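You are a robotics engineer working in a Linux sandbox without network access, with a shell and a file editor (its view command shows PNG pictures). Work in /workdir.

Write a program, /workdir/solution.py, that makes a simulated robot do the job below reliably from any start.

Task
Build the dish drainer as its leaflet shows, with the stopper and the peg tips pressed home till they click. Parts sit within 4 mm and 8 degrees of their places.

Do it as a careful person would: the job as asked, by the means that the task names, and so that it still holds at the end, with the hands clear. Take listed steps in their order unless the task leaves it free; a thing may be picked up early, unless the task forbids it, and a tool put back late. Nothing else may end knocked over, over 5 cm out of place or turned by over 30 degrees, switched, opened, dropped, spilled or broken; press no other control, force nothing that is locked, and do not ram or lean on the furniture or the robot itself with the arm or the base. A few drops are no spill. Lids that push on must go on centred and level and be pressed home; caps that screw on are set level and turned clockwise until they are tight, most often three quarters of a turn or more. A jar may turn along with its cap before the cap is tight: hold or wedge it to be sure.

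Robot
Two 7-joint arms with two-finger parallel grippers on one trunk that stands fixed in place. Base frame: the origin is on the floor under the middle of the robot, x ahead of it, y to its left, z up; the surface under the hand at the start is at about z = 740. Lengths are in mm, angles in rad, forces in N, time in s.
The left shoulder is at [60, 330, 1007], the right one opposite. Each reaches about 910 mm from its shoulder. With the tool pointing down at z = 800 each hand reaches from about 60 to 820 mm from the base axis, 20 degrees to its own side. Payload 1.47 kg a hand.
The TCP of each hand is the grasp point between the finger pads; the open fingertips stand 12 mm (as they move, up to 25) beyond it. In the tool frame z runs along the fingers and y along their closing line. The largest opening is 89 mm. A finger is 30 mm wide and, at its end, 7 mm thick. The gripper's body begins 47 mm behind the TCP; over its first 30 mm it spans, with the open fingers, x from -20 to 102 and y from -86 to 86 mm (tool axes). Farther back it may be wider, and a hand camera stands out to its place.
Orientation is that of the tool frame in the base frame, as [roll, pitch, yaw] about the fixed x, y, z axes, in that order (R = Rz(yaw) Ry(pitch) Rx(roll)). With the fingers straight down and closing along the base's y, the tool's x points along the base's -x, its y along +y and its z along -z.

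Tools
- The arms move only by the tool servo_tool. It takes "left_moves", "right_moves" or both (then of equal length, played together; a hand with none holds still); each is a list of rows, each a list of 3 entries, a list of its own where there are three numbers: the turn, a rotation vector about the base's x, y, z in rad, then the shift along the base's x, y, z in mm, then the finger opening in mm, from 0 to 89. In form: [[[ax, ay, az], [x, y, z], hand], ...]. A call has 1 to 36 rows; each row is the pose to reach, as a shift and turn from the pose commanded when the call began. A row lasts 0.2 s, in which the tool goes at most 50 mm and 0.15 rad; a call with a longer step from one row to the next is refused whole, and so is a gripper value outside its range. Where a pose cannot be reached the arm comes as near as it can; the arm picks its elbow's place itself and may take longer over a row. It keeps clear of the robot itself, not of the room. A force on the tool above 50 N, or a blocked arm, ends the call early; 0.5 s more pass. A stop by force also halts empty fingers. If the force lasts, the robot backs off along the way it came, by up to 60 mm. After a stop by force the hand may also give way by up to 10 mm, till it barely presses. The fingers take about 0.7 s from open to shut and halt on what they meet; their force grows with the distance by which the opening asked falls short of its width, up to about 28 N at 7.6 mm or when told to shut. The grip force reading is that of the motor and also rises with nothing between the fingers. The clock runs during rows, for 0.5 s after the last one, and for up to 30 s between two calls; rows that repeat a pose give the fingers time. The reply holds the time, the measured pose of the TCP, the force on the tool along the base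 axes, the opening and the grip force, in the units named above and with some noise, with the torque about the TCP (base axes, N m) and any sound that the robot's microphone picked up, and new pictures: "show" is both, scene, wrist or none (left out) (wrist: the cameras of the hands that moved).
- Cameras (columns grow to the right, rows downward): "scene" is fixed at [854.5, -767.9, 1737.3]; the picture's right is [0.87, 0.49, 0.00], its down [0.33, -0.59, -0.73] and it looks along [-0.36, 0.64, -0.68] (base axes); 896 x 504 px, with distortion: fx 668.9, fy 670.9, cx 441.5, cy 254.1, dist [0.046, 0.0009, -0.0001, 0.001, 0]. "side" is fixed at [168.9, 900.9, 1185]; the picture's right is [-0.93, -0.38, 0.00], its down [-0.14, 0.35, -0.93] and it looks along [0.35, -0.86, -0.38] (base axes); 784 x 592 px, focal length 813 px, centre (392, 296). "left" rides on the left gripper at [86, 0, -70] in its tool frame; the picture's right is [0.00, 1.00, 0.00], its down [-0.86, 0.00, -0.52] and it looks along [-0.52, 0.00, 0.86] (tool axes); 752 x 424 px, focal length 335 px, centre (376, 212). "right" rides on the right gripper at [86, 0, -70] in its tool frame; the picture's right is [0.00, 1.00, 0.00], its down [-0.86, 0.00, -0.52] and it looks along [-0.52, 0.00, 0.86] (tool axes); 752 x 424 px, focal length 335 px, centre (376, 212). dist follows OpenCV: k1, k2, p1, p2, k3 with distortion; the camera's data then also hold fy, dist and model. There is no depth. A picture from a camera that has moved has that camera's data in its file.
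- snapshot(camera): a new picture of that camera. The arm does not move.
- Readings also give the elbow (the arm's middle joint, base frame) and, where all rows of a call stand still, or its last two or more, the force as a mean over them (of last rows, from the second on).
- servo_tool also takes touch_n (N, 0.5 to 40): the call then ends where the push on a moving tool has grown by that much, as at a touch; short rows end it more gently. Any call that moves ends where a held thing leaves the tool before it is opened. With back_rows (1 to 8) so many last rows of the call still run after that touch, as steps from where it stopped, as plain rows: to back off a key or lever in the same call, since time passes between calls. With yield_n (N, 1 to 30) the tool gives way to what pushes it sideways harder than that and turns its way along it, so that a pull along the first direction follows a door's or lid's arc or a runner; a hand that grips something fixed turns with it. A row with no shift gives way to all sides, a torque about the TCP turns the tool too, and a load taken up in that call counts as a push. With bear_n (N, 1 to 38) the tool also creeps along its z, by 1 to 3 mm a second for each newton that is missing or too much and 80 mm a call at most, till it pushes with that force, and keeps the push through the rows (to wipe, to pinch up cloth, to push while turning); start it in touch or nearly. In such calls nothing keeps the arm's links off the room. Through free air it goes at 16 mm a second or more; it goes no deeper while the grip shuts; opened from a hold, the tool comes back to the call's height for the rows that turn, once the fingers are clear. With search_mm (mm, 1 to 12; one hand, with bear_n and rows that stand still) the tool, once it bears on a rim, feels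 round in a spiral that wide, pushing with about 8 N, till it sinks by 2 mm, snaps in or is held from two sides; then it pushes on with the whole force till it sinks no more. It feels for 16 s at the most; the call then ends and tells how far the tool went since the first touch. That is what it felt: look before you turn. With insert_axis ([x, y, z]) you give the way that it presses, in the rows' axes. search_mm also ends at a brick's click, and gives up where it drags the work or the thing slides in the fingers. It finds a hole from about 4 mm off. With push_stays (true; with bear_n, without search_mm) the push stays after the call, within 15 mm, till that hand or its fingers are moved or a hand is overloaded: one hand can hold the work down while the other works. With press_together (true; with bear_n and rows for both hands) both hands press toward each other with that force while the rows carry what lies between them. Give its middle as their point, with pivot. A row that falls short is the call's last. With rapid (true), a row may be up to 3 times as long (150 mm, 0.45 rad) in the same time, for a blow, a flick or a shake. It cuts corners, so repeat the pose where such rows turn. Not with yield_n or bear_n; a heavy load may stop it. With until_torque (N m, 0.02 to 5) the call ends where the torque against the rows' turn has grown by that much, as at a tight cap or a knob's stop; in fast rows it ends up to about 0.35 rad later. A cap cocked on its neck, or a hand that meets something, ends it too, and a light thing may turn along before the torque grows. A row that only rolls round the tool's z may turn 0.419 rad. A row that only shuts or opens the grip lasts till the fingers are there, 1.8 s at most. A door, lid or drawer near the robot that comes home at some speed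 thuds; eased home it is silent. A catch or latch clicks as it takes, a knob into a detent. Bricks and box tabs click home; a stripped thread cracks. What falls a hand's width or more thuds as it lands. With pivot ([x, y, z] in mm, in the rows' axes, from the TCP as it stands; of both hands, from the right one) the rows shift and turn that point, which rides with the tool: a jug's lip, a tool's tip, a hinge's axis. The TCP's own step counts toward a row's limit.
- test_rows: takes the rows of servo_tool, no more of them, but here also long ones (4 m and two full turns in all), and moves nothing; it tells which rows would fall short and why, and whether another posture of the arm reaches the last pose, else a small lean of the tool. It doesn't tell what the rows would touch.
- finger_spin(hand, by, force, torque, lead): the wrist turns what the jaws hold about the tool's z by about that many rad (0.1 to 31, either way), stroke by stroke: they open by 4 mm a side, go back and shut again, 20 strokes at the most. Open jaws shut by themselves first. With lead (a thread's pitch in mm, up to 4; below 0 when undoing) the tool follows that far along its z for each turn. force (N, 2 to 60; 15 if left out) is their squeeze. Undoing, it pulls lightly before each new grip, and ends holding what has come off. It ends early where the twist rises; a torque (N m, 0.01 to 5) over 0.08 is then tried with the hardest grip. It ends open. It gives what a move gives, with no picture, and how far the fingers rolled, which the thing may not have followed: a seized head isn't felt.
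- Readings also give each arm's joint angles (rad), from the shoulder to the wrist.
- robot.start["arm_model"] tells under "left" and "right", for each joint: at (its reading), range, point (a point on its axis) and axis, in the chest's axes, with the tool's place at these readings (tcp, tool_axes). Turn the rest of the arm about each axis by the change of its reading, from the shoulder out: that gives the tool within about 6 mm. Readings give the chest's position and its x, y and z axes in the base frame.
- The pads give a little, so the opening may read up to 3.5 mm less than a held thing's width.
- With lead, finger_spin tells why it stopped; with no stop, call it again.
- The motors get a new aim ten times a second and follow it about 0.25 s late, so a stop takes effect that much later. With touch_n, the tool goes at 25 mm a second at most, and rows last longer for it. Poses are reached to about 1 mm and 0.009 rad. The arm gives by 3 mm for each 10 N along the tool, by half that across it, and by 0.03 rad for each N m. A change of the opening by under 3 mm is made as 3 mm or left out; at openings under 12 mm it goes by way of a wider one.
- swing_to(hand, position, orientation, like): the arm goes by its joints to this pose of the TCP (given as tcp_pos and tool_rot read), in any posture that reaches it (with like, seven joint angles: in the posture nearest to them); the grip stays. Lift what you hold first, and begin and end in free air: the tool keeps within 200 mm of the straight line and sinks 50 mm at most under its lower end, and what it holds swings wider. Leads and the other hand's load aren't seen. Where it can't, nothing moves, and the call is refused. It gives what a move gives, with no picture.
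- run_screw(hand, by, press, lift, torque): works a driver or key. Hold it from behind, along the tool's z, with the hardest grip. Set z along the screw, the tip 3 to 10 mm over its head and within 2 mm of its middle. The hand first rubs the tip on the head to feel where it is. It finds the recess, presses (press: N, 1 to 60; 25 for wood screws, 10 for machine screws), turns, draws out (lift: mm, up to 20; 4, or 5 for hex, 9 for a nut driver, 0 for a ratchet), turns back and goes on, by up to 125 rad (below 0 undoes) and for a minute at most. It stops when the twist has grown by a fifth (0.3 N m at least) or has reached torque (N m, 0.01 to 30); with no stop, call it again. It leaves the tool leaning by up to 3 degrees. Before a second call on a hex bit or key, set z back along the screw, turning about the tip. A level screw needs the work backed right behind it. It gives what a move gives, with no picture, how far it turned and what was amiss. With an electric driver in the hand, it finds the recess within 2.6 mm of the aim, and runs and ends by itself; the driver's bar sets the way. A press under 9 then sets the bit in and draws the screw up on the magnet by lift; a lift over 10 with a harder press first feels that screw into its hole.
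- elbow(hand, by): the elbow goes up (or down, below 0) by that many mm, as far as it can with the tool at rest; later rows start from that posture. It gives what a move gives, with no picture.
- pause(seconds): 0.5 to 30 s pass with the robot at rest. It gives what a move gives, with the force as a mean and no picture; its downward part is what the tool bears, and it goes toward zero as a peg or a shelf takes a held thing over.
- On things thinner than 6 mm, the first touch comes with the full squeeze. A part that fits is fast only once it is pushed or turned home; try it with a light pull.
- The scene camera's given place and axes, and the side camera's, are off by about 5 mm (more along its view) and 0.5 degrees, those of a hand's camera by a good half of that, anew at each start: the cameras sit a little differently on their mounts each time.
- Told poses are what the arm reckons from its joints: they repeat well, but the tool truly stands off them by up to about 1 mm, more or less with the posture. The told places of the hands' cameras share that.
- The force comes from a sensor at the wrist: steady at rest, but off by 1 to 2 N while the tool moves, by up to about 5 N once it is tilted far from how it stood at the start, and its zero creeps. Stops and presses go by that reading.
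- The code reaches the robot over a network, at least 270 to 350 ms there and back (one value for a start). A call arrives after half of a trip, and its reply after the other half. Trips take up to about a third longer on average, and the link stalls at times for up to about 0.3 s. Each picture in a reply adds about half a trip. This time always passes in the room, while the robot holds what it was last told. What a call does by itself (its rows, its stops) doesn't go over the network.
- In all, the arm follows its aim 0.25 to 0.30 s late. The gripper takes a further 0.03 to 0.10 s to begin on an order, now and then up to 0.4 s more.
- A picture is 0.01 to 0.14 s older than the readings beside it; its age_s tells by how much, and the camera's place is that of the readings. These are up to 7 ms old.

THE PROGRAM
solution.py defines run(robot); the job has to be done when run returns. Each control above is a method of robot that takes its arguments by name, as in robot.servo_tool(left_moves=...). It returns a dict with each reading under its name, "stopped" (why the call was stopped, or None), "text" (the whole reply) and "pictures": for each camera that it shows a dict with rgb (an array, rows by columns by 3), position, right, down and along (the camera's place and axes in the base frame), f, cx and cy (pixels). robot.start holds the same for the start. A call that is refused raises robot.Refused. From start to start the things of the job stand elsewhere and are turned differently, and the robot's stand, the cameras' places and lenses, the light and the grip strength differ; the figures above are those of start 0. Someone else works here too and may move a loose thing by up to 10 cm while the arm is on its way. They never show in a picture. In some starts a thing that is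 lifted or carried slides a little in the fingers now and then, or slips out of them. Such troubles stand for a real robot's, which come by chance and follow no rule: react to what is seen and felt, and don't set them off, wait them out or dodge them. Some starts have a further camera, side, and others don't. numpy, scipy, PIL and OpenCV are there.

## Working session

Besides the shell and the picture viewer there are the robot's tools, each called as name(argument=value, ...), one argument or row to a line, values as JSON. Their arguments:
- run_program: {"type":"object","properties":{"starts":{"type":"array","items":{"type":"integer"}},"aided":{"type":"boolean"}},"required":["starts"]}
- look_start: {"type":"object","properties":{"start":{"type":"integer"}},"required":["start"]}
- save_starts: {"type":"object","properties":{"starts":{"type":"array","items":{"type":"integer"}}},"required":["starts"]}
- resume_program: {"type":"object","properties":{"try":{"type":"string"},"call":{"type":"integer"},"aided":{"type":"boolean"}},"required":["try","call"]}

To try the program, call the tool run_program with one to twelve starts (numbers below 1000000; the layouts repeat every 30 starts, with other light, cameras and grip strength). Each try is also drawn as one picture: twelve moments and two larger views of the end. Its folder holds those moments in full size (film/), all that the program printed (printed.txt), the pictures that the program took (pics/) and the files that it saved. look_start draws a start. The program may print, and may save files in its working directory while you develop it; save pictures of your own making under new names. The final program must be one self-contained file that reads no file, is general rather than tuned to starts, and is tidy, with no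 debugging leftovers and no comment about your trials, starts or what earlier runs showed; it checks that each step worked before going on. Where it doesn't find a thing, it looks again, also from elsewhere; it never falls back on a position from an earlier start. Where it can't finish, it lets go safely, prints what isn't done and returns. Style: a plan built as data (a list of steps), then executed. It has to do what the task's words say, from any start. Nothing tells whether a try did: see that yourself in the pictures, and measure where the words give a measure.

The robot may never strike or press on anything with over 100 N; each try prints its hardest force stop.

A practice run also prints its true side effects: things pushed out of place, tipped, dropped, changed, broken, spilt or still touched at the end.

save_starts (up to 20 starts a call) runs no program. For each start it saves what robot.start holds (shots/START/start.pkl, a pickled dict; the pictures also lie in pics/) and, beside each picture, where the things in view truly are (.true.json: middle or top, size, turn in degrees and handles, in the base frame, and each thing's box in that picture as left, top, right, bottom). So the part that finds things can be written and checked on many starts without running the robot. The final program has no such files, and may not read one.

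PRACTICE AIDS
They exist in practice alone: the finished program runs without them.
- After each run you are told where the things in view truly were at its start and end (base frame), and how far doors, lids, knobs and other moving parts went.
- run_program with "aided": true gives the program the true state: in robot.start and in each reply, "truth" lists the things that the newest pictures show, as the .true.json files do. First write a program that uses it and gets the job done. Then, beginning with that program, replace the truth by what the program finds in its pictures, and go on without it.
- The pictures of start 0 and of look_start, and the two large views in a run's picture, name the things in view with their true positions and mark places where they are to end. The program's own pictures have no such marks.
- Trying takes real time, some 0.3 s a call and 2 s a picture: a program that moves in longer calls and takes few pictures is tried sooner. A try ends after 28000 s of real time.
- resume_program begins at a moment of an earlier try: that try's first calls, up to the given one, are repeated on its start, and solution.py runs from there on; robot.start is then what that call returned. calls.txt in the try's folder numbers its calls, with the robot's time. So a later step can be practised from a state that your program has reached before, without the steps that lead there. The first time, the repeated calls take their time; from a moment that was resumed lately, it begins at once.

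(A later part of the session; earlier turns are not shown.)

```bash
cd /workdir; cat lg.sh; grep -n "fit tray" runs/026_start5/out.txt | cut -c1-150 | awk 'NR%3==0' | sed 's/  */ /g' | cut -c1-120 | head -50
```

```text
#!/bin/bash
# lg.sh run 'from pattern' lines [nofit]
f=$(ls -d /workdir/runs/$1 | tail -1)/out.txt
if [ -n "$4" ]; then grep -v '^ *File\|^ *~\|^    [a-z]\| fit ' $f; else grep -v '^ *File\|^ *~\|^    [a-z]' $f; fi | grep -A$3 -m1 "$2" | sed 's/  */ /g' | cut -c1-190
21: #86 fit tray [651.9 63.5 741. -90.4 0.2] d=[ 1.4 -0.2 0.3] [-0. -0. -0.5] sup 0.65 e 0.72 n 313 follow_tray<measure<
48: #167 fit tray [651.5 63. 741.8 -90.3 0.2] d=[ 1. -0.4 -0. ] [ 0. -0. 0.1] sup 0.90 e 0.81 n 30 follow_tray<measure<l
189: #188 fit tray [651.7 63.1 741.9 -90.3 0.2] d=[ 0.8 -0.3 -0. ] [ 0. -0. 0.1] sup 0.93 e 0.88 n 29 follow_tray<measur
336: #227 fit tray [652.9 63.9 741.9 -90.4 0.2] d=[ 0. 1. -0.] [0. 0. 0.] sup 0.56 e 0.30 n 21 follow_tray<measure<line_
355: #253 fit tray [654.4 66. 741.7 -90.3 0.2] d=[-0.5 0. -0. ] [0. 0. 0.1] sup 0.80 e 0.83 n 232 follow_tray<measure<li
389: #296 fit tray [652.6 64.5 740.9 -90.1 0.2] d=[ 0.9 -1.1 -0.1] [0. 0. 0.3] sup 0.85 e 0.76 n 424 follow_tray<measure
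412: #320 fit tray [652.3 64.2 740.4 -90.2 0.2] d=[-0.1 -0.1 -0.2] [ 0. 0. -0.1] sup 0.84 e 0.74 n 471 follow_tray<measu
452: #390 fit tray [652.5 63.7 740.5 -90.2 0.2] d=[ 0.3 -0.3 0.1] [-0. 0. -0.] sup 0.93 e 0.95 n 497 follow_tray<measure
593: #410 fit tray [652.3 63.7 740.4 -90.2 0.2] d=[ 0.3 -0.3 -0. ] [ 0. 0. -0.1] sup 0.94 e 0.94 n 496 follow_tray<measu
621: #455 fit tray [653.8 63.1 740.4 -90.5 0.2] d=[1.3 1.4 0. ] [-0. -0. -0.1] sup 0.84 e 0.86 n 265 follow_tray<measure
761: #475 fit tray [653.9 62.6 740.4 -90.5 0.2] d=[ 0.8 0.6 -0. ] [-0. -0. -0.] sup 0.83 e 0.86 n 262 follow_tray<measur
782: #505 fit tray [652.9 64.2 740.3 -90.4 0.2] d=[-1.1 -1.1 -0.1] [-0. 0. 0.1] sup 0.83 e 0.80 n 66 view_from_aside<mea
921: #522 fit tray [652.7 63.8 740.3 -90.3 0.2] d=[-0.8 -1.1 -0.1] [-0. -0. 0.1] sup 0.84 e 0.82 n 64 view_from_aside<me
1060: #539 fit tray [653.1 63.6 740.3 -90.4 0.2] d=[-0.7 -1. -0.1] [-0. -0. 0.1] sup 0.80 e 0.73 n 66 view_from_aside<me
1213: #579 fit tray [653.2 64.3 740.4 -90.5 0.2] d=[-1.1 -0.9 0. ] [ 0. 0. -0.] sup 0.83 e 0.90 n 158 follow_tray<measur
1230: #606 fit tray [652.6 62.1 740.5 -90.3 0.2] d=[-0.2 -0.6 0.1] [-0. -0. -0.] sup 0.62 e 0.59 n 199 follow_tray<measu
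1247: #634 fit tray [652.7 63.2 740.2 -90.2 0.2] d=[-1.1 0.1 -0.3] [-0. -0. 0.2] sup 0.79 e 0.75 n 143 view_from_aside<m
1393: #665 fit tray [652.5 60.8 740.5 -90.3 0.2] d=[ 1.3 -0.1 0. ] [ 0. -0. 0.] sup 0.66 e 0.81 n 221 follow_tray<measur
1415: #678 fit tray [651.6 60.4 740.5 -90.3 0.2] d=[ 0.4 -0.1 0. ] [-0. 0. 0.] sup 0.66 e 0.84 n 186 follow_tray<measure
1452: #700 fit tray [652.2 60.1 740.6 -90.3 0.2] d=[0.1 0.3 0. ] [0. 0. 0.1] sup 0.65 e 0.78 n 229 follow_tray<measure<l
1476: #765 fit tray [652.5 59.6 740.5 -90.4 0.2] d=[ 0.1 -1.2 -0. ] [-0. -0. 0.1] sup 0.65 e 0.85 n 187 follow_tray<meas
1512: #786 fit tray [651.8 60. 740.4 -91. 0.2] d=[-0.3 -0.6 -0.1] [ 0. -0. -0.5] sup 0.56 e 0.65 n 217 follow_tray<measu
1535: #800 fit tray [653.4 59.2 740.4 -90.5 0.2] d=[-0.2 0.4 -0. ] [-0. -0. -0.] sup 0.66 e 0.83 n 187 follow_tray<measu
1584: #927 fit tray [651.1 60. 740.4 -90.4 0.2] d=[-0.6 -1.4 0. ] [0. 0. 0.] sup 0.21 e 0.17 n 197 follow_tray<measure<l
1632: #1061 fit tray [650.9 59.2 740.4 -90.4 0.2] d=[ 0.2 -1.5 -0. ] [ 0. -0. 0.] sup 0.18 e 0.13 n 186 follow_tray<meas
1663: #1132 fit tray [651.7 59.2 740.4 -90.5 0.2] d=[ 0.2 -0.8 0. ] [-0. 0. -0.] sup 0.20 e 0.18 n 176 follow_tray<measu
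1678: #1193 fit tray [651.5 58.7 740.4 -90.5 0.2] d=[ 0.7 -1. 0. ] [ 0. 0. -0.] sup 0.17 e 0.13 n 219 follow_tray<measur
```

View /workdir/runs/026_start5/film.png

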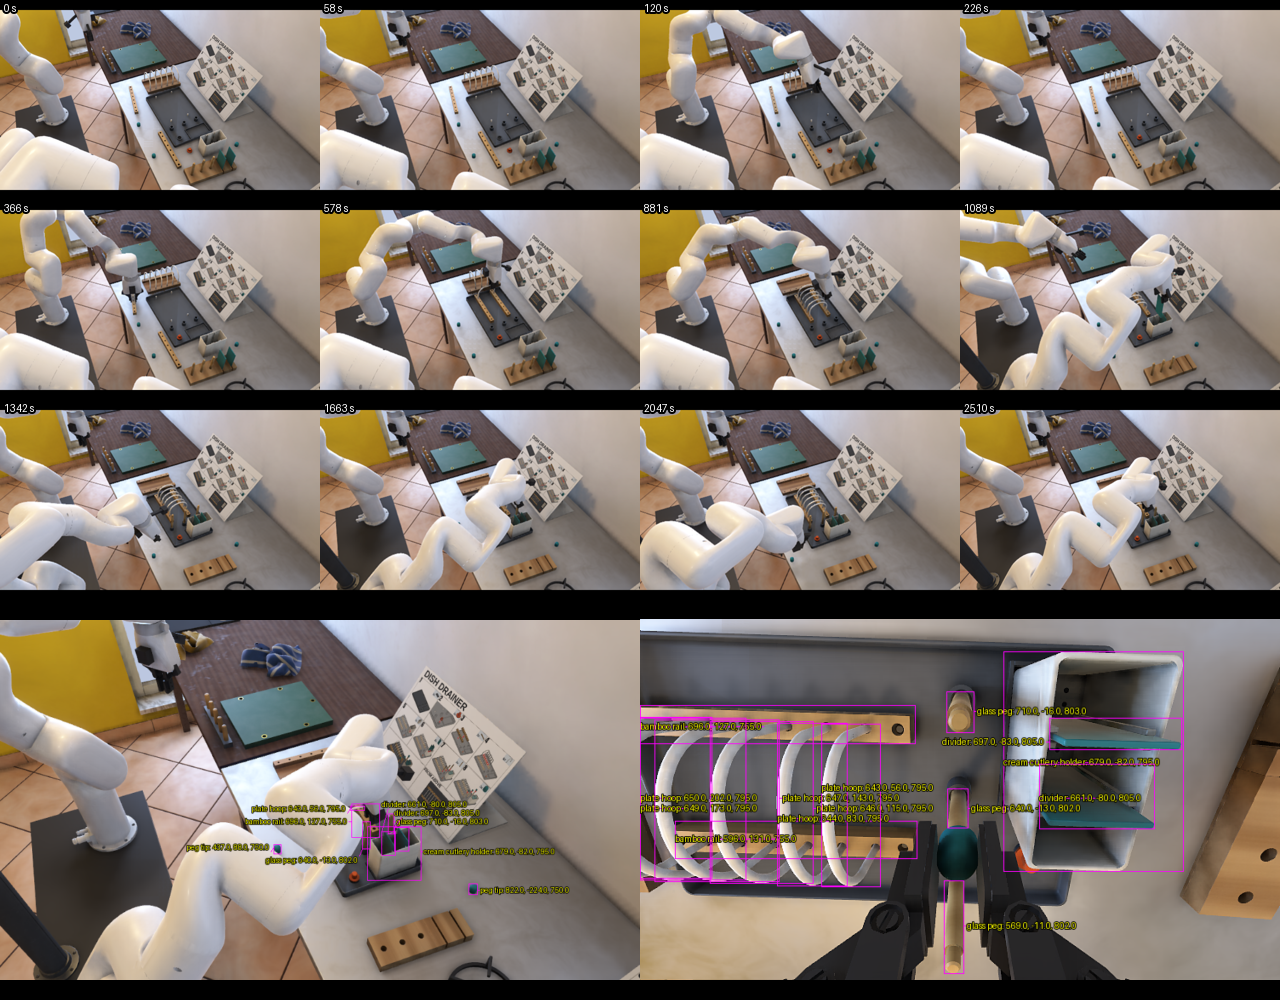

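```bash
cd /workdir; ./lg.sh '026_start5' '^peg 2' 130 | grep -v 'genexpr\|listcomp' | cut -c1-135 | sed 's/<line_up.*//; s/<confirm.*//;s/<measure_afresh.*//' | uniq | head -110
```

```text
peg 2 in its socket
 pick right usual [ 0. 0. 94.9 0. 180. ] 0.9 10 
 #594 fit peg block [ 630. -284.1 741.5 -5.4 0. ] d=[ 0.5 -1.7 0.1] [-0. -0. -0.1] sup 0.93 e 0.93 n 233 confirm<pick
 #594 fit peg [ 585.1 -279.7 745.5 9.6 0.5] d=[-0.1 0.2 0. ] [-0.4 -0.2 -0. ] sup 0.72 e 0.90 n 66 confirm<pick
 #597 fit peg block [ 629.4 -283.2 741.8 -5.3 0. ] d=[-0.7 0.8 0.4] [-0. -0. 0.1] sup 0.90 e 0.87 n 154 confirm<pick
 #597 fit peg [ 584.5 -278.9 745.8 9.7 0.3] d=[ 0. -0.1 -0. ] [ 0.1 0.1 -0. ] sup 0.85 e 0.91 n 128 confirm<pick
 gripped 12.0 [ 0. 0.4 -0.2]
 #604 fit tray [653.2 61.8 740.4 -90.3 0.2] d=[2.8 0.4 0.1] [-0. -0. 0.1] sup 0.68 e 0.64 n 184 follow_tray<measure
 #604 fit peg [652.6 -10.3 793. 74.4 0.4] d=[0.5 0.4 0.2] [-0.1 -0.3 -0. ] sup 0.82 e 0.85 n 111 measure
 #606 fit tray [652.6 62.1 740.5 -90.3 0.2] d=[-0.2 -0.6 0.1] [-0. -0. -0.] sup 0.62 e 0.59 n 199 follow_tray<measure
 #606 fit peg [652.9 -12.7 771.5 74.8 0.3] d=[0.6 0.4 0.2] [-0.1 -0.2 0. ] sup 0.82 e 0.81 n 112 measure
 probe True -4.7 [ 0.1 -0.1 -0.4] [-0.1 0.2]
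 touch at 1.8 [0.2 0.5 0.5] [-0.8 0.4]
 #612 fit peg [652.5 -12.6 745.7 -90.3 0.5] d=[0.1 0.4 0.4] [0.4 0.1 0. ] sup 0.95 e 0.92 n 66 let_go<carry_out
 rests [0.1 0.4 0.4] [0.4 0.1 0. ] 0.95
peg 3 in its socket
 pick right usual [ 0. 0. 94.9 0. 180. ] 0.0 10 
 #617 fit peg block [ 630. -283.5 741.9 -5.4 0. ] d=[ 0.6 -0.2 0.1] [-0. -0. -0.1] sup 0.92 e 0.94 n 321 confirm<pick
 #617 fit peg [ 629.9 -283.3 745.9 9.6 0.4] d=[-0.1 0.1 0. ] [-0.4 -0.2 -0. ] sup 0.64 e 0.50 n 64 confirm<pick
 #620 fit peg block [ 629.7 -283.2 742.2 -5.5 0. ] d=[-0.4 0.2 0.3] [-0. -0. -0.1] sup 0.90 e 0.89 n 225 confirm<pick
 #620 fit peg [ 629.6 -283.1 746.2 9.5 0.4] d=[ 0.1 -0. -0.1] [-0. 0.2 0. ] sup 0.85 e 0.92 n 127 confirm<pick
 gripped 12.0 [ 0.2 -0.3 0. ]
 #626 fit tray [653.1 62.2 740.5 -90.4 0.2] d=[-0.1 0.5 -0. ] [ 0. -0. -0.1] sup 0.57 e 0.63 n 152 follow_tray<measure
 #626 fit peg [580.1 -11.7 792.8 29.5 0.1] d=[ 0.4 0.4 -0.5] [-0.1 0. 0. ] sup 0.83 e 0.87 n 84 measure
 #628 fit tray [653. 62.4 740.5 -90.4 0.2] d=[-0.3 0.4 -0. ] [ 0. -0. -0.1] sup 0.36 e 0.49 n 140 follow_tray<measure
 #628 fit peg [579.6 -12.5 770.7 29.5 0.2] d=[ 0.4 0.5 -0.5] [-0.1 0.1 0. ] sup 0.83 e 0.93 n 85 measure
 #634 fit tray [652.7 63.2 740.2 -90.2 0.2] d=[-1.1 0.1 -0.3] [-0. -0. 0.2] sup 0.79 e 0.75 n 143 view_from_aside
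 #639 fit peg [601.7 0.9 823.5 29.9 16.5] d=[-2.8 1.3 2.5] [0.1 1.5 0. ] sup 0.45 e 0.48 n 179 measure_afresh<put<carry_out
 #639 fit peg [598.6 -1. 822.2 29.9 14.4] d=[-1.8 1.2 2.2] [0. 0.6 0. ] sup 0.46 e 0.43 n 174 measure_afresh<put<carry_out
 #639 fit peg [590.6 -6.3 820.9 29.9 9. ] d=[-6.5 0.7 3. ] [ 0. 3. -0.] sup 0.42 e 0.46 n 125 measure_afresh<put<carry_out
 #639 fit peg [582.1 -11.4 818.5 29.9 3.7] d=[-11.9 0.4 1.9] [-0. 5.3 -0. ] sup 0.66 e 0.60 n 113 measure_afresh<put<carry_out
 #639 fit peg [581.6 -11.7 817.8 29.9 3. ] d=[-7.6 0.4 0.8] [-0.1 3. -0. ] sup 0.64 e 0.37 n 121 measure_afresh<put<carry_out
 #639 fit peg [580.2 -12.5 815.1 29.9 1.1] d=[-4.5 0.4 -2.1] [-0.2 1.9 -0. ] sup 0.76 e 0.62 n 123 measure_afresh<put<carry_out
 #639 fit peg [579.9 -12.7 815.7 29.9 0.7] d=[ 0.3 0.4 -1.6] [-0.2 -0.7 0. ] sup 0.76 e 0.47 n 121 measure_afresh<put<carry_out
 #639 fit peg [579.2 -13. 816.2 29.9 0.5] d=[ 4.5 0.4 -1. ] [-0.2 -2.5 0. ] sup 0.72 e 0.31 n 121 measure_afresh<put<carry_out
 #639 fit peg [579.4 -13. 813.6 29.9 0.4] d=[10. 0.4 -3.2] [-0.2 -5.7 0. ] sup 0.83 e 0.81 n 126 measure_afresh<put<carry_out
 #639 fit peg [578.3 -13.6 817.7 29.9 2. ] d=[13.2 0.4 1.3] [-0.1 -7. 0. ] sup 0.68 e 0.37 n 113 measure_afresh<put<carry_out
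 #639 fit peg [574.7 -15.5 817.4 29.9 5.7] d=[14.2 0.5 1. ] [ 0. -6.3 0. ] sup 0.59 e 0.48 n 107 measure_afresh<put<carry_out
 #639 fit peg [558.3 -25.5 822.1 29.9 14.8] d=[-0.6 0.1 1.5] [-0.2 -0.2 -0. ] sup 0.36 e 0.38 n 99 measure_afresh<put<carry_out
 #639 fit peg [555.1 -27.3 822.3 29.9 17.8] d=[0.6 0.2 0.6] [-0.1 -0.2 0. ] sup 0.39 e 0.51 n 90 measure_afresh<put<carry_out
 #639 fit peg [600.5 -1.9 817. 29.9 15.1] d=[-6.1 -0.5 -0.1] [-0.1 2.9 -0. ] sup 0.40 e 0.65 n 140 measure_afresh<put<carry_out
 #639 fit peg [597.5 -3.1 816.3 29.9 13.2] d=[-4.5 -0.1 -0.1] [-0.1 1.8 -0. ] sup 0.38 e 0.63 n 136 measure_afresh<put<carry_out
 #639 fit peg [580.6 -12.3 814.5 29.9 2.2] d=[-18.6 0.4 2.1] [-0.1 9.8 -0. ] sup 0.74 e 0.70 n 121 measure_afresh<put<carry_out
 #639 fit peg [580.5 -12.3 814.7 29.9 2. ] d=[-13.8 0.4 1.5] [-0.1 7. -0. ] sup 0.75 e 0.70 n 120 measure_afresh<put<carry_out
 #639 fit peg [580.3 -12.4 814.7 29.9 1.6] d=[-9.1 0.4 0.8] [-0.2 4.4 -0. ] sup 0.77 e 0.67 n 120 measure_afresh<put<carry_out
 #639 fit peg [580.2 -12.5 814.8 29.9 1.3] d=[-4.3 0.4 0.6] [-0.2 1.7 -0. ] sup 0.77 e 0.63 n 120 measure_afresh<put<carry_out
 #639 fit peg [579.6 -12.9 813.1 29.9 0.3] d=[-0.1 0.4 -1.2] [-0.2 -0.3 0. ] sup 0.85 e 0.90 n 128 measure_afresh<put<carry_out
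 #639 fit peg [579.6 -12.9 813.2 29.9 0.2] d=[ 4.9 0.4 -1. ] [-0.2 -3.1 0. ] sup 0.85 e 0.89 n 127 measure_afresh<put<carry_out
 #639 fit peg [579.4 -12.9 813.4 29.9 0.2] d=[ 9.8 0.4 -0.4] [-0.2 -5.8 0. ] sup 0.84 e 0.84 n 126 measure_afresh<put<carry_out
 #639 fit peg [578.5 -13.5 814.5 29.9 1.6] d=[13.5 0.4 1.2] [-0.2 -7.4 0. ] sup 0.76 e 0.55 n 118 measure_afresh<put<carry_out
 #639 fit peg [573.5 -16.1 813. 29.9 6.7] d=[13.1 0.6 -0.6] [ 0.2 -5.3 0. ] sup 0.51 e 0.29 n 105 measure_afresh<put<carry_out
 #639 fit peg [565.8 -21.4 815. 29.9 11.3] d=[ 8.7 -0.1 -0.3] [-0.1 -3.7 0. ] sup 0.32 e 0.25 n 101 measure_afresh<put<carry_out
 #639 fit peg [553.8 -28.8 818.5 29.9 18.7] d=[-0.9 -0.6 -0.7] [-0.2 0.7 0. ] sup 0.29 e 0.23 n 89 measure_afresh<put<carry_out
 #639 fit peg [599.8 -2.2 814.3 29.9 14.7] d=[-6.8 -0.5 0.5] [-0.1 3.3 -0. ] sup 0.41 e 0.64 n 135 measure_afresh<put<carry_out
 #639 fit peg [599.6 -2.4 814.5 29.9 14. ] d=[-2. -0.5 0.6] [-0.1 1. 0. ] sup 0.41 e 0.64 n 138 measure_afresh<put<carry_out
 #639 fit peg [580.5 -12.3 813.9 29.9 2.5] d=[-18.3 0.4 4.4] [-0. 9.5 -0. ] sup 0.72 e 0.67 n 120 measure_afresh<put<carry_out
 #639 fit peg [580.3 -12.4 814.1 29.9 2. ] d=[-13.6 0.4 3.8] [-0.1 7. -0. ] sup 0.74 e 0.68 n 122 measure_afresh<put<carry_out
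 #639 fit peg [579.7 -12.8 812.6 29.9 0.7] d=[-9.7 0.4 1.9] [-0.2 5.3 -0. ] sup 0.85 e 0.92 n 125 measure_afresh<put<carry_out
 #639 fit peg [579.7 -12.8 812.8 29.9 0.6] d=[-4.9 0.4 1.6] [-0.2 2.5 -0. ] sup 0.86 e 0.92 n 125 measure_afresh<put<carry_out
 #639 fit peg [579.6 -12.9 812.9 29.9 0.4] d=[-0.1 0.4 1.6] [-0.2 -0.4 0. ] sup 0.86 e 0.91 n 119 measure_afresh<put<carry_out
 #639 fit peg [578.7 -13.4 810.7 29.9 1.2] d=[ 3.8 0.4 -0.5] [-0.1 -1.8 0. ] sup 0.74 e 0.55 n 116 measure_afresh<put<carry_out
 #639 fit peg [578.5 -13.4 810.6 29.9 1.5] d=[ 8.7 0.4 -0.2] [-0.1 -4.5 0. ] sup 0.74 e 0.58 n 117 measure_afresh<put<carry_out
 #639 fit peg [578.2 -13.6 810.2 29.9 2. ] d=[13.4 0.4 -0.1] [-0.1 -7. 0. ] sup 0.71 e 0.54 n 116 measure_afresh<put<carry_out
 #639 fit peg [573.6 -16.1 811. 29.9 6.5] d=[13.1 0.6 0.4] [ 0.1 -5.5 0. ] sup 0.50 e 0.25 n 108 measure_afresh<put<carry_out
 #639 fit peg [570.7 -17.8 811. 29.9 8.8] d=[14.7 0.6 0.3] [ 0.2 -6.2 0. ] sup 0.45 e 0.21 n 102 measure_afresh<put<carry_out
 #639 fit peg [555.9 -27.6 816.4 29.9 17. ] d=[ 1.2 -0.6 0.9] [-0.2 -1. 0. ] sup 0.31 e 0.16 n 91 measure_afresh<put<carry_out
 #639 fit peg [599.7 -2.3 813.8 29.9 15.1] d=[-6.1 -0.5 2.9] [-0.1 2.9 0. ] sup 0.40 e 0.65 n 136 measure_afresh<put<carry_out
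 #639 fit peg [598.2 -3.1 809.6 29.9 12.9] d=[-4. -0.4 -0.9] [-0. 2.1 0. ] sup 0.38 e 0.50 n 136 measure_afresh<put<carry_out
 #639 fit peg [584.4 -10.1 810. 29.9 6.2] d=[-14. 0.4 2.7] [-0.1 5.8 -0. ] sup 0.58 e 0.49 n 125 measure_afresh<put<carry_out
 #639 fit peg [579.9 -12.7 812. 29.9 1.3] d=[-14. 0.4 4.8] [-0.2 7.7 -0. ] sup 0.82 e 0.83 n 121 measure_afresh<put<carry_out
 #639 fit peg [579.7 -12.8 812.4 29.9 0.9] d=[-9.5 0.4 4.6] [-0.2 5.1 -0. ] sup 0.81 e 0.88 n 118 measure_afresh<put<carry_out
 #639 fit peg [579.5 -12.8 812.2 29.9 0.5] d=[-4.9 0.5 4.1] [ 0.1 2.5 -0. ] sup 0.77 e 0.73 n 116 measure_afresh<put<carry_out
 #639 fit peg [578.7 -13.4 810.2 29.9 1. ] d=[-1.2 0.4 1.9] [-0.1 1. -0. ] sup 0.72 e 0.53 n 117 measure_afresh<put<carry_out
 #639 fit peg [578.3 -13.5 809.8 29.9 1.5] d=[3.4 0.5 1.5] [ 0.2 -1.5 -0. ] sup 0.68 e 0.51 n 115 measure_afresh<put<carry_out
 #639 fit peg [578.2 -13.6 809.6 29.9 1.8] d=[8.1 0.4 1.7] [-0.1 -4.2 0. ] sup 0.69 e 0.47 n 117 measure_afresh<put<carry_out
 #639 fit peg [577.5 -14. 808.3 29.9 2.7] d=[12.4 0.5 0.8] [-0.1 -6.3 0. ] sup 0.66 e 0.38 n 115 measure_afresh<put<carry_out
 #639 fit peg [573.5 -16.1 808.4 29.9 6.5] d=[12.9 0.6 0.7] [ 0.2 -5.5 0. ] sup 0.49 e 0.13 n 107 measure_afresh<put<carry_out
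 #639 fit peg [570.9 -17.6 808.4 29.9 8.7] d=[14.8 0.6 0.7] [ 0.1 -6.3 0. ] sup 0.45 e 0.15 n 104 measure_afresh<put<carry_out
 #639 fit peg [554.8 -28.5 813. 29.9 18. ] d=[-0.1 -0.7 0.1] [-0.1 -0. -0. ] sup 0.31 e 0.10 n 92 measure_afresh<put<carry_out
 #639 fit peg [598. -2. 808.7 29.9 14.9] d=[-8. 0.6 1.3] [ 0.2 3.1 -0. ] sup 0.42 e 0.52 n 139 measure_afresh<put<carry_out
 #639 fit peg [597.6 -3.4 807.7 29.9 12.9] d=[-4.4 -0.4 0.3] [-0. 2.1 0. ] sup 0.37 e 0.42 n 137 measure_afresh<put<carry_out
 #639 fit peg [585.2 -9.6 805.6 29.9 6.4] d=[-13.4 0.4 1.1] [ 0. 5.6 -0. ] sup 0.51 e 0.37 n 129 measure_afresh<put<carry_out
 #639 fit peg [582.1 -11.4 806.1 29.9 3.6] d=[-11.9 0.5 1.6] [ 0.1 5.4 -0. ] sup 0.56 e 0.22 n 123 measure_afresh<put<carry_out
 #639 fit peg [580.8 -12.1 806.9 29.9 2.1] d=[-8.5 0.5 2. ] [ 0. 3.9 -0. ] sup 0.61 e 0.24 n 122 measure_afresh<put<carry_out
 #639 fit peg [579.9 -12.6 807.8 29.9 1. ] d=[-4.5 0.5 2.6] [ 0.3 2.1 -0. ] sup 0.63 e 0.22 n 118 measure_afresh<put<carry_out
 #639 fit peg [578.6 -13.4 809.2 29.9 0.9] d=[-1.2 0.4 3.9] [-0.1 0.9 -0. ] sup 0.69 e 0.38 n 118 measure_afresh<put<carry_out
 #639 fit peg [578. -13.8 808.6 29.9 1.8] d=[2.8 0.4 3.3] [-0.1 -1.2 0. ] sup 0.69 e 0.49 n 116 measure_afresh<put<carry_out
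 #639 fit peg [576.8 -14.4 806.2 29.9 3.2] d=[6.6 0.5 1.1] [ 0.1 -2.8 0. ] sup 0.64 e 0.49 n 113 measure_afresh<put<carry_out
 #639 fit peg [576.3 -14.6 805.3 29.9 4. ] d=[11.1 0.5 0.6] [ 0.1 -5. 0. ] sup 0.63 e 0.44 n 112 measure_afresh<put<carry_out
 #639 fit peg [571.4 -17.3 805.4 29.9 7.9] d=[10.5 0.6 0.2] [ 0.2 -4.1 0. ] sup 0.48 e 0.25 n 107 measure_afresh<put<carry_out
 #639 fit peg [570.1 -18. 806. 29.9 9.1] d=[13.9 0.6 1.1] [ 0.1 -5.9 0. ] sup 0.47 e 0.24 n 106 measure_afresh<put<carry_out
 #639 fit peg [554. -28.9 810.7 29.9 18.3] d=[-1.1 -0.8 0.4] [-0.1 0.3 -0. ] sup 0.28 e 0.09 n 91 measure_afresh<put<carry_out
 #639 fit peg [597.3 -2.5 806.1 29.9 14.5] d=[-8.7 0.6 2. ] [ 0.1 3.5 -0. ] sup 0.42 e 0.48 n 142 measure_afresh<put<carry_out
 #639 fit peg [596.7 -2.9 804.7 29.9 13.2] d=[-4.9 0.5 0.5] [ 0.1 1.8 -0. ] sup 0.37 e 0.37 n 137 measure_afresh<put<carry_out
 #639 fit peg [584.5 -10. 803.8 29.9 6. ] d=[-13.9 0.4 2.4] [-0.1 6. -0. ] sup 0.51 e 0.37 n 129 measure_afresh<put<carry_out
 #639 fit peg [583.9 -10.3 802.6 29.9 4.9] d=[-9.9 0.4 0.7] [-0. 4.1 -0. ] sup 0.51 e 0.29 n 129 measure_afresh<put<carry_out
 #639 fit peg [580.6 -12.2 802.5 29.9 1.8] d=[-8.8 0.5 0.6] [ 0. 4.2 -0. ] sup 0.58 e 0.10 n 122 measure_afresh<put<carry_out
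 #639 fit peg [580. -12.5 803.1 29.9 0.9] d=[-4.5 0.5 1. ] [ 0. 2.1 -0. ] sup 0.60 e 0.15 n 120 measure_afresh<put<carry_out
 #639 fit peg [579.6 -12.8 804.1 29.9 0.3] d=[-0.1 0.5 1.9] [ 0.1 -0.3 -0. ] sup 0.60 e 0.07 n 118 measure_afresh<put<carry_out
 #639 fit peg [576.8 -14.3 805.2 29.9 2.8] d=[1.6 0.5 2.9] [ 0.2 -0.2 -0. ] sup 0.61 e 0.36 n 112 measure_afresh<put<carry_out
 #639 fit peg [576.1 -14.7 804.3 29.9 3.7] d=[5.7 0.5 2.1] [ 0.2 -2.3 0. ] sup 0.60 e 0.40 n 112 measure_afresh<put<carry_out
 #639 fit peg [575. -15.3 802.1 29.9 4.9] d=[9.7 0.5 0.2] [ 0.2 -4.1 0. ] sup 0.59 e 0.38 n 113 measure_afresh<put<carry_out
 #639 fit peg [572.5 -16.7 803.4 29.9 7. ] d=[11.5 0.6 1.4] [ 0.2 -5. 0. ] sup 0.48 e 0.17 n 108 measure_afresh<put<carry_out
 #639 fit peg [568.9 -18.8 801.4 29.9 10.1] d=[12.8 0.6 -0.8] [ 0.2 -4.9 0. ] sup 0.46 e 0.37 n 105 measure_afresh<put<carry_out
 #639 fit peg [557.3 -26.6 804.3 29.9 16.8] d=[ 3.8 -0.4 -1.6] [-0.1 -1.2 -0. ] sup 0.33 e 0.22 n 92 measure_afresh<put<carry_out
 #639 fit peg [596.3 -3. 802.8 29.9 14. ] d=[-9.9 0.6 2.1] [ 0.1 4. -0. ] sup 0.41 e 0.32 n 142 measure_afresh<put<carry_out
 #639 fit peg [595.8 -3.4 801.2 29.9 12.6] d=[-6. 0.6 0.2] [ 0.1 2.4 -0. ] sup 0.40 e 0.38 n 140 measure_afresh<put<carry_out
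 #639 fit peg [584. -10.3 800.9 29.9 5.5] d=[-14.5 0.4 2.7] [-0. 6.5 -0. ] sup 0.50 e 0.15 n 130 measure_afresh<put<carry_out
 #639 fit peg [582.9 -10.9 799.2 29.9 4. ] d=[-11.2 0.5 0.5] [ 0.1 5. -0. ] sup 0.52 e 0.29 n 127 measure_afresh<put<carry_out
 #639 fit peg [581.2 -11.9 798.1 29.9 2.2] d=[-8.3 0.5 -0.8] [ 0.1 3.8 -0. ] sup 0.56 e 0.18 n 125 measure_afresh<put<carry_out
```

```bash
cd /workdir; cat src/30_vision.py
```

```text
# ---------------------------------------------------------------- vision

COLOURS = {"light": (1 / 3, 1 / 3, 1 / 3), "teal": (-1, 0.55, 0.45), "red": (0.8, -0.5, -0.3), "wood": (0.7, 0.3, -1)}
PIXEL_ERROR = 1.0


def look_up(image, uv, how=cv2.INTER_LINEAR):
    uv = (uv - 0.5).astype(np.float32)
    return cv2.remap(image, uv[..., 0], uv[..., 1], how, borderMode=cv2.BORDER_REPLICATE)


class Camera:
    def __init__(self, T, f, centre):
        self.T, self.f, self.centre = T, f, np.asarray(centre, float)

    def project(self, points):
        """Pixels and depths of points."""
        q = (points - self.T[:3, 3]) @ self.T[:3, :3]
        return self.centre + self.f * q[..., :2] / np.maximum(q[..., 2:], 1.0), q[..., 2]

    def slopes(self, points):
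        """How the pixels change as the points move: n x 2 x 3."""
        uv, depth = self.project(points)
        R = self.T[:3, :3]
        return (self.f * R.T[None, :2] - (uv - self.centre)[..., None] * R[:, 2]) / depth[:, None, None]

    def trace(self, edge, T, step=3.0):
        """Points along an edge as it is seen from here, and their outward normals in the picture."""
        eye, found = self.T[:3, 3], []
        pieces = [apply(T, p) for p in edge.pieces]
        if edge.style in ("rim", "line") and unit(eye - pieces[0].mean(axis=0)) @ T[:3, :3] @ edge.facing < 0.25:
            return np.zeros((0, 3)), np.zeros((0, 2))
        pixels = [self.project(p)[0].astype(np.float32) for p in pieces]
        for k, (points, uv) in enumerate(zip(pieces, pixels)):
            order = cv2.convexHull(uv, returnPoints=False)[:, 0] if edge.style == "outline" else np.arange(len(uv))[::-1]
            if edge.style in ("outline", "rim"):
                order = np.r_[order, order[0]]
            points, uv = points[order], uv[order]
            depth = np.maximum(self.project(points)[1], 1.0)
            run = np.r_[0, np.cumsum(np.linalg.norm(np.diff(uv, axis=0), axis=1))]
            n = int(np.clip(run[-1] / step, 8, 240))
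            at = (np.arange(n) + 0.5) * run[-1] / n
            i = np.clip(np.searchsorted(run, at) - 1, 0, len(run) - 2)
            t = (at - run[i]) / np.maximum(run[i + 1] - run[i], 1e-9)
            t = t * depth[i] / (t * depth[i] + (1 - t) * depth[i + 1])
            X = points[i] + (points[i + 1] - points[i]) * t[:, None]
            normals = unit(uv[i + 1] - uv[i])[:, ::-1] * (1, -1)
            if edge.style == "wire":
                out = unit(np.cross(points[i + 1] - points[i], X - eye)) * edge.radius
                out *= np.sign(((self.project(X + out)[0] - self.project(X)[0]) * normals).sum(axis=1))[:, None]
                X, normals = np.vstack([X + out, X - out]), np.vstack([normals, -normals])
            for other in pixels[:k] + pixels[k + 1:]:
                hull = cv2.convexHull(other)
                keep = np.array([cv2.pointPolygonTest(hull, (u, v), True) < -1 for u, v in self.project(X)[0]], bool)
                X, normals = X[keep], normals[keep]
            found.append((X, normals))
        return np.vstack([f[0] for f in found]), np.vstack([f[1] for f in found])


class View(Camera):
    """A hand camera's picture. Its place follows the hand's calibration."""

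    def __init__(self, hand, picture):
        self.hand, self.tool = hand, hand.T
        self.f, self.centre = picture["f"], np.array([picture["cx"], picture["cy"]])
        self.blinds = [b.moved(hand.T) for b in finger_boxes(hand.opening) + body_boxes(hand.opening)[:1]] + hand.other.boxes()
        rgb = np.asarray(picture["rgb"], np.float32)[..., :3]
        self.size = np.array(rgb.shape[1::-1])
        few = rgb[::4, ::4].reshape(-1, 3)
        grey = few[(np.ptp(few, axis=1) < 0.25 * few.max(axis=1)) & (few.max(axis=1) < 245) & (few.min(axis=1) > 40)]
        self.rgb = rgb * (grey.mean() / grey.mean(axis=0)) if len(grey) > 500 else rgb
        self.cache, self.open = {}, np.ones(rgb.shape[:2], np.float32)

    @property
    def T(self):
        return self.tool @ self.hand.mount

    def ignoring(self, things):
        """This view with the edges of known things blotted out, and the leaflet's drawings dimmed."""
        view = copy.copy(self)
        view.cache, view.open = {}, self.open.copy()
        for thing in sorted(things, key=lambda thing: thing.kind is not LEAFLET):
            if thing.kind is LEAFLET:
                uv, depth = self.project(apply(thing.T, printed(product(range(-210, 211, 30), range(0, 301, 30)))))
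                if (depth > 20).any():
                    cv2.fillConvexPoly(view.open, cv2.convexHull(np.int32(uv[depth > 20])), 0.5)
            for _, X, _, _ in self.samples(thing.kind, thing.T, []):
                for u, v in self.project(X)[0]:
                    cv2.circle(view.open, (int(u), int(v)), 2, 0.0, -1)
        return view

    def channel(self, colour):
        """The picture in one colour, and the slope per pixel at which an edge begins to count."""
        if colour not in self.cache:
            image = cv2.GaussianBlur(self.rgb @ np.float32(COLOURS[colour]), (0, 0), 0.7)
            grain = np.median(np.abs(image[::3, 2:] - image[::3, :-2])) / 2
            self.cache[colour] = image, max(2.5, 5 * float(grain))
        return self.cache[colour]

    def gradient(self, colour, blur, uv):
        """The direction in which a colour grows at these pixels: of length 1 at a clear edge, shorter elsewhere."""
        if (colour, blur) not in self.cache:
            image, least = self.channel(colour)
            dy, dx = np.gradient(cv2.GaussianBlur(image, (0, 0), blur))
            scale = np.sqrt(dx ** 2 + dy ** 2 + (2.5 * least / blur) ** 2)
            self.cache[colour, blur] = np.uint8(np.dstack([dx, dy]) * (self.open / scale)[..., None] * 127 + 128.5)
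        return (np.float32(look_up(self.cache[colour, blur], uv)) - 128) / 127

    @cached_property
    def ridges(self):
        """How much each pixel looks like the middle of a thin white line, from 0 to 1."""
        image, least = self.channel("light")
        image = cv2.GaussianBlur(image, (0, 0), 1.0)
        steps = [np.rint(far * way).astype(int) for way in circle(1, 0, n=16)[:8, :2] for far in (4, 6)]
        rise = np.max([image - np.maximum(np.roll(image, step, (0, 1)), np.roll(image, -step, (0, 1))) for step in steps], axis=0)
        rise = np.maximum(rise, 0) / (4 * least)
        white = cv2.blur(np.ptp(self.rgb, axis=-1), (3, 3)) < 0.22 * image
        return np.float32(white * cv2.erode(self.open, np.ones((3, 3))) * rise ** 2 / (1 + rise ** 2))

    def sees(self, points, hiding=()):
        uv, depth = self.project(points)
        seen = (depth > 20) & (uv > 4).all(axis=-1) & (uv < self.size - 4).all(axis=-1)
        if seen.any():
            eye, low, high = self.T[:3, 3], uv[seen].min(axis=0), uv[seen].max(axis=0)
            for box in list(hiding) + self.blinds:
                middle, far = self.project(box.T[:3, 3])
                size = norm(box.half) + 2
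                spread = 2.5 * self.f * size / max(far - size, 1e-3)
                if (middle + spread > low).all() and (middle - spread < high).all():
                    seen[seen] = ~box.hides(eye, points[seen], 0.7)
        return seen

    def samples(self, kind, T, hiding):
        """The visible edge points of a thing: (looks, points, normals, trust) for each sort of edge."""
        sorts = {}
        for edge in kind.edges:
            X, normals = self.trace(edge, T)
            sorts.setdefault((edge.looks, edge.sunk), []).append((X, normals, np.full(len(X), edge.trust)))
        found = []
        for (looks, sunk), parts in sorts.items():
            X, normals, trust = (np.concatenate(p) for p in zip(*parts))
            seen = self.sees(X, hiding + [b.moved(T) for b in kind.solids if sunk])
            if seen.any():
                found.append((looks, X[seen], normals[seen], trust[seen]))
        return found

    def nearest_edges(self, looks, points, normals, reach):
        """For each point, how far out along its normal the picture has an edge, and how clear that is (0 to 1)."""
        offsets = np.arange(-reach - 1, reach + 1.1, 0.5)
        lines = self.project(points)[0][:, None] + normals[:, None] * offsets[:, None]
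        along = (normals[:, ::-1] * (1, -1))[:, None]
        slope = 0
        for colour, sign in looks:
            image, least = self.channel(colour)
            profile = sum(look_up(image, lines + k * along, cv2.INTER_CUBIC) for k in (-1, 0, 1)) / 3
            slope = np.maximum(slope, sign * (profile[:, :-2] - profile[:, 2:]) / least)
        left, mid, right, offsets = slope[:, :-2], slope[:, 1:-1], slope[:, 2:], offsets[2:-2]
        peaks = np.where((mid >= left) & (mid > right), mid, 0) * look_up(self.open, lines[:, 2:-2])
        best = np.arange(len(points)), (peaks * np.exp(-(offsets / reach) ** 2)).argmax(axis=1)
        fine = 0.25 * (left[best] - right[best]) / np.minimum(left[best] - 2 * mid[best] + right[best], -1e-6)
        return offsets[best[1]] + np.clip(fine, -0.3, 0.3), peaks[best] ** 2 / (1 + peaks[best] ** 2)


@dataclass
class Fit:
    """support is the share of the model's edges that the pictures bear out, ends that of the edges that run across them."""
    T: np.ndarray
    support: float = 0.0
    ends: float = 0.0
    count: int = 0

    def merit(self):
        return self.support * self.count / (self.count + 20)

    def gain(self):
        """A measure that favours the pose which explains the most."""
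        return self.count * (self.support - 0.35)

    def proves(self, kind, leniency=1.0):
        return self.count >= 10 and self.support * leniency >= kind.proof

    def is_sure(self):
        return self.count >= 20 and self.support >= 0.58

    def disproves(self, kind, leniency=1.0):
        return self.count >= 20 and self.support * leniency < kind.proof


def motion_slopes(slopes, points, frame):
    """How pixels change with a twist of the points in a frame: n x 2 x 6."""
    g = slopes @ frame[:3, :3]
    return np.concatenate([g, np.cross(apply(inverse(frame), points)[:, None], g)], axis=-1)


def rough_twist(kind, T, views, sigma, frame, hiding):
    """The twist, among many drawn within sigma, that lays the model best on the pictures' edges."""
    sets = []
    for view in views:
        for looks, X, normals, trust in view.samples(kind, T, hiding):
            few = slice(None, None, 1 + len(X) // 150)
            X, normals = X[few], normals[few]
            sets.append((view, looks, view.project(X)[0], motion_slopes(view.slopes(X), X, frame), normals, trust[few]))
    best, random = np.zeros(6), np.random.default_rng(0)
    total = sum(s[5].sum() for s in sets)
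    for spread, blur, count in ((1.2, 2.5, 1500), (0.5, 2.5, 400), (0.3, 1.2, 400), (0.12, 1.2, 300)) if sets else ():
        tries = np.vstack([best, best + spread * sigma * random.standard_normal((count, 6))])
        score = -0.006 * ((tries / sigma) ** 2).sum(axis=1)
        for view, looks, uv, J, normals, trust in sets:
            pixels = np.float32(uv) + (np.float32(tries) @ np.float32(J).reshape(-1, 6).T).reshape(len(tries), -1, 2)
            match = 0
            for colour, sign in looks:
                growth = view.gradient(colour, blur, pixels) * np.float32(-sign * normals)
                match = np.maximum(match, growth[..., 0] + growth[..., 1])
            score += match ** 2 @ trust / total
        best = tries[score.argmax()]
    return best


def fit(kind, T, views, sigma, frame=None, hiding=(), mount_sigma=None):
    """Refine a pose on the pictures' edges; sigma is the doubt about it, as a twist in frame.

    With mount_sigma the camera's place on the hand is refined along with it.
    """
    frame, hiding = T if frame is None else frame, list(hiding)
    hand, mount = views[0].hand, views[0].hand.mount
    doubt = np.maximum(np.r_[sigma, 0.3, np.zeros(6) if mount_sigma is None else mount_sigma], 1e-5)
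    x = np.zeros(13)
    if mount_sigma is None:
        x[:6] = rough_twist(kind, T, views, doubt[:6], frame, hiding)
    for reach in (4.0, 3.0, 2.0, 2.0) if mount_sigma is None else (12.0, 9.0, 6.0, 4.0, 3.0, 2.0, 2.0):
        now, rows = frame @ twist(x[:6]) @ inverse(frame) @ T, []
        for view in views:
            for looks, X, normals, trust in view.samples(kind, now, hiding):
                offset, clear = view.nearest_edges(looks, X, normals, reach)
                slopes = normals[:, None] @ view.slopes(X)
                J = np.c_[motion_slopes(slopes, X, frame @ twist(x[:6]))[:, 0], np.ones(len(X)),
                          -motion_slopes(slopes, X, view.T)[:, 0]]
                rows.append((J, offset - x[6], clear, trust, normals[:, 1] ** 4))
        if not rows:
            return Fit(T)
        J, miss, clear, trust, across = (np.concatenate(r) for r in zip(*rows))
        change = np.zeros(13)
        for scale in np.linspace(reach, max(reach / 4, 0.6), 5):
            weight = trust * clear / (1 + ((miss - J @ change) / scale) ** 2) ** 2 / PIXEL_ERROR ** 2
            change = np.linalg.solve(J.T @ (J * weight[:, None]) + np.diag(doubt ** -2), J.T @ (weight * miss) - x / doubt ** 2)
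        x += change
        if mount_sigma is not None:
            hand.mount = mount @ twist(x[7:])
    borne = trust * clear * np.exp(-((miss - J @ change) / 1.5) ** 2)
    return Fit(frame @ twist(x[:6]) @ inverse(frame) @ T, borne.sum() / trust.sum(), borne @ across / (trust @ across + 1e-9), len(miss))


class Survey:
    """Pictures laid onto level planes over a part of the table, to search them for things."""

    def __init__(self, views, low, high, cell=2.5):
        self.views, self.cell = views, cell
        self.xs, self.ys = np.arange(low[0], high[0], cell), np.arange(low[1], high[1], cell)
        self.shape = tuple(fft.next_fast_len(len(a) + int(230 / cell)) for a in (self.xs, self.ys))
        self.planes, self.spectra = {}, {}

    def plane(self, z):
        """For each view, the homography from cells at height z to pixels, and the cells that it sees."""
        if z not in self.planes:
            X = np.stack(np.broadcast_arrays(self.xs[::3, None], self.ys[::3], z), -1)
            cells = np.array([[0, self.cell, self.xs[0]], [self.cell, 0, self.ys[0]], [0, 0, z], [0, 0, 1]])
            self.planes[z] = []
            for view in self.views:
                lens = np.array([[view.f, 0, view.centre[0] - 0.5], [0, view.f, view.centre[1] - 0.5], [0, 0, 1]])
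                self.planes[z].append((view, lens @ inverse(view.T)[:3] @ cells, view.sees(X)))
        return self.planes[z]

    def spectrum(self, colour, z):
        """The spectrum of the edge directions at height z, as complex numbers."""
        if (colour, z) not in self.spectra:
            total, count, size = 0, 0, (len(self.ys), len(self.xs))
            for view, homography, seen in self.plane(z):
                image, least = view.channel(colour)
                if colour in ("teal", "red"):
                    image = np.maximum(image - 0.35 * view.channel("light")[0], 0) * 2
                dx, dy = np.gradient(cv2.GaussianBlur(self.laid(cv2.GaussianBlur(image, (0, 0), 1.0), homography), (0, 0), 0.8))
                seen = cv2.resize(np.float32(seen), size) > 0.99
                total = total + seen * self.laid(view.open, homography) * (dx + 1j * dy) / np.sqrt(dx ** 2 + dy ** 2 + (2 * least) ** 2)
                count = count + seen
            self.spectra[colour, z] = fft.fft2(np.complex64(total / np.maximum(count, 1)), self.shape)
        return self.spectra[colour, z]

    def wires(self, wire, known):
        """The likeliest poses of a bent white wire that may lie any way, best first. known lists the boxes of other things."""
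        zs, size, volume = TABLE_Z + self.cell * np.arange(1, 56), (len(self.ys), len(self.xs)), []
        for z in zs:
            seen = [(cv2.resize(np.float32(seen), size) > 0.99, self.laid(view.ridges, homography)) for view, homography, seen in self.plane(z)]
            volume.append(sum(a * b for a, b in seen) / np.maximum(sum(a for a, _ in seen), 3))
        volume, origin = np.dstack(volume), np.array([self.xs[0], self.ys[0], zs[0]])
        peaks = np.argwhere((volume > 0.3) & (volume >= ndimage.maximum_filter(volume, 3)))
        points = origin + self.cell * peaks[np.argsort(-volume[tuple(peaks.T)])]
        points = points[np.min([box.distance(points) for box in known], axis=0) > 1.5][:400]
        if len(points) < 3:
            return []
        found = np.random.default_rng(0).choice(points, (400000, 3))
        found = found[((sides(found) > 30) & (sides(found) < 120)).all(axis=1)][:8000]
        model = np.array(list(product(wire, repeat=3)))
        match = model[KDTree(sides(model)).query(sides(found), 4)[1].ravel()]
        found = found.repeat(4, axis=0)
        rotations = triads(found) @ triads(match).transpose(0, 2, 1)
        places = found.mean(axis=1) - (rotations @ match.mean(axis=1)[..., None])[..., 0]
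        traces = wire @ rotations.transpose(0, 2, 1) + places[:, None]
        scores = ndimage.map_coordinates(ndimage.maximum_filter(volume, 2) ** 2, ((traces - origin) / self.cell).T, order=1).mean(axis=0)
        poses = []
        while len(poses) < 8 and scores.max(initial=0) > 0.03:
            best = scores.argmax()
            poses.append(pose(places[best], rotations[best]))
            scores[np.linalg.norm(traces[:, [0, -1]].mean(axis=1) - traces[best, [0, -1]].mean(axis=0), axis=1) < 10] = 0
        return poses

    def laid(self, image, homography):
        return cv2.warpPerspective(image, homography, (len(self.ys), len(self.xs)),
                                   flags=cv2.INTER_LINEAR | cv2.WARP_INVERSE_MAP, borderMode=cv2.BORDER_REPLICATE)

    def search(self, kind, rest=np.eye(4), yaws=None):
        """Yields the likeliest poses of a thing that rests on the table like that, with their scores, best first."""
        above = Camera(shift(z=600) @ FINGERS_DOWN, 600.0, (0, 0))
        layers = {}
        for edge in kind.edges:
            X, normals = above.trace(edge, rest, step=2.0)
            if edge.sunk or not len(X):
                continue
            colour, sign = edge.looks[0]
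            for (x, y, z), (u, v) in zip(X, normals):
                darker = sign * (u - 1j * v)
                mark = (x + 1j * y + 1.2 * darker, -darker / math.sqrt(len(X)))
                layers.setdefault((colour, TABLE_Z + 10 * round(z / 10)), []).append(mark)
        layers = {key: np.array(marks).T for key, marks in layers.items()}
        weight = sum(np.abs(marks[1]).sum() for marks in layers.values())
        size = max(np.abs(marks[0]).max() for marks in layers.values())
        standing = lean_of(rest) < 0.1
        if yaws is None:
            span = 2 * math.pi / (max(kind.folds, 1) if standing else 1)
            yaws = [0.0] if standing and not kind.folds else np.arange(0, span, min(2 * self.cell / size, 0.3))
        best = np.zeros((len(self.xs), len(self.ys)), np.float32)
        best_yaw = np.zeros_like(best)
        for yaw in yaws:
            product = 0
            for key, marks in layers.items():
                where, normals = marks * np.exp(1j * yaw)
                stencil = np.zeros(self.shape, np.complex64)
                np.add.at(stencil, (np.rint(where.real / self.cell).astype(int), np.rint(where.imag / self.cell).astype(int)), normals)
                product = product + self.spectrum(*key) * fft.fft2(stencil).conj()
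            score = fft.ifft2(product).real[:best.shape[0], :best.shape[1]] / weight
            best_yaw[score > best] = yaw
            best = np.maximum(best, score)
        while best.max() > 0.15:
            i, j = np.unravel_index(best.argmax(), best.shape)
            yield best[i, j], upright(self.xs[i], self.ys[j], TABLE_Z, float(best_yaw[i, j])) @ rest
            best[np.hypot(self.xs[:, None] - self.xs[i], self.ys - self.ys[j]) < max(16, min(size / 2, 25))] = 0
```

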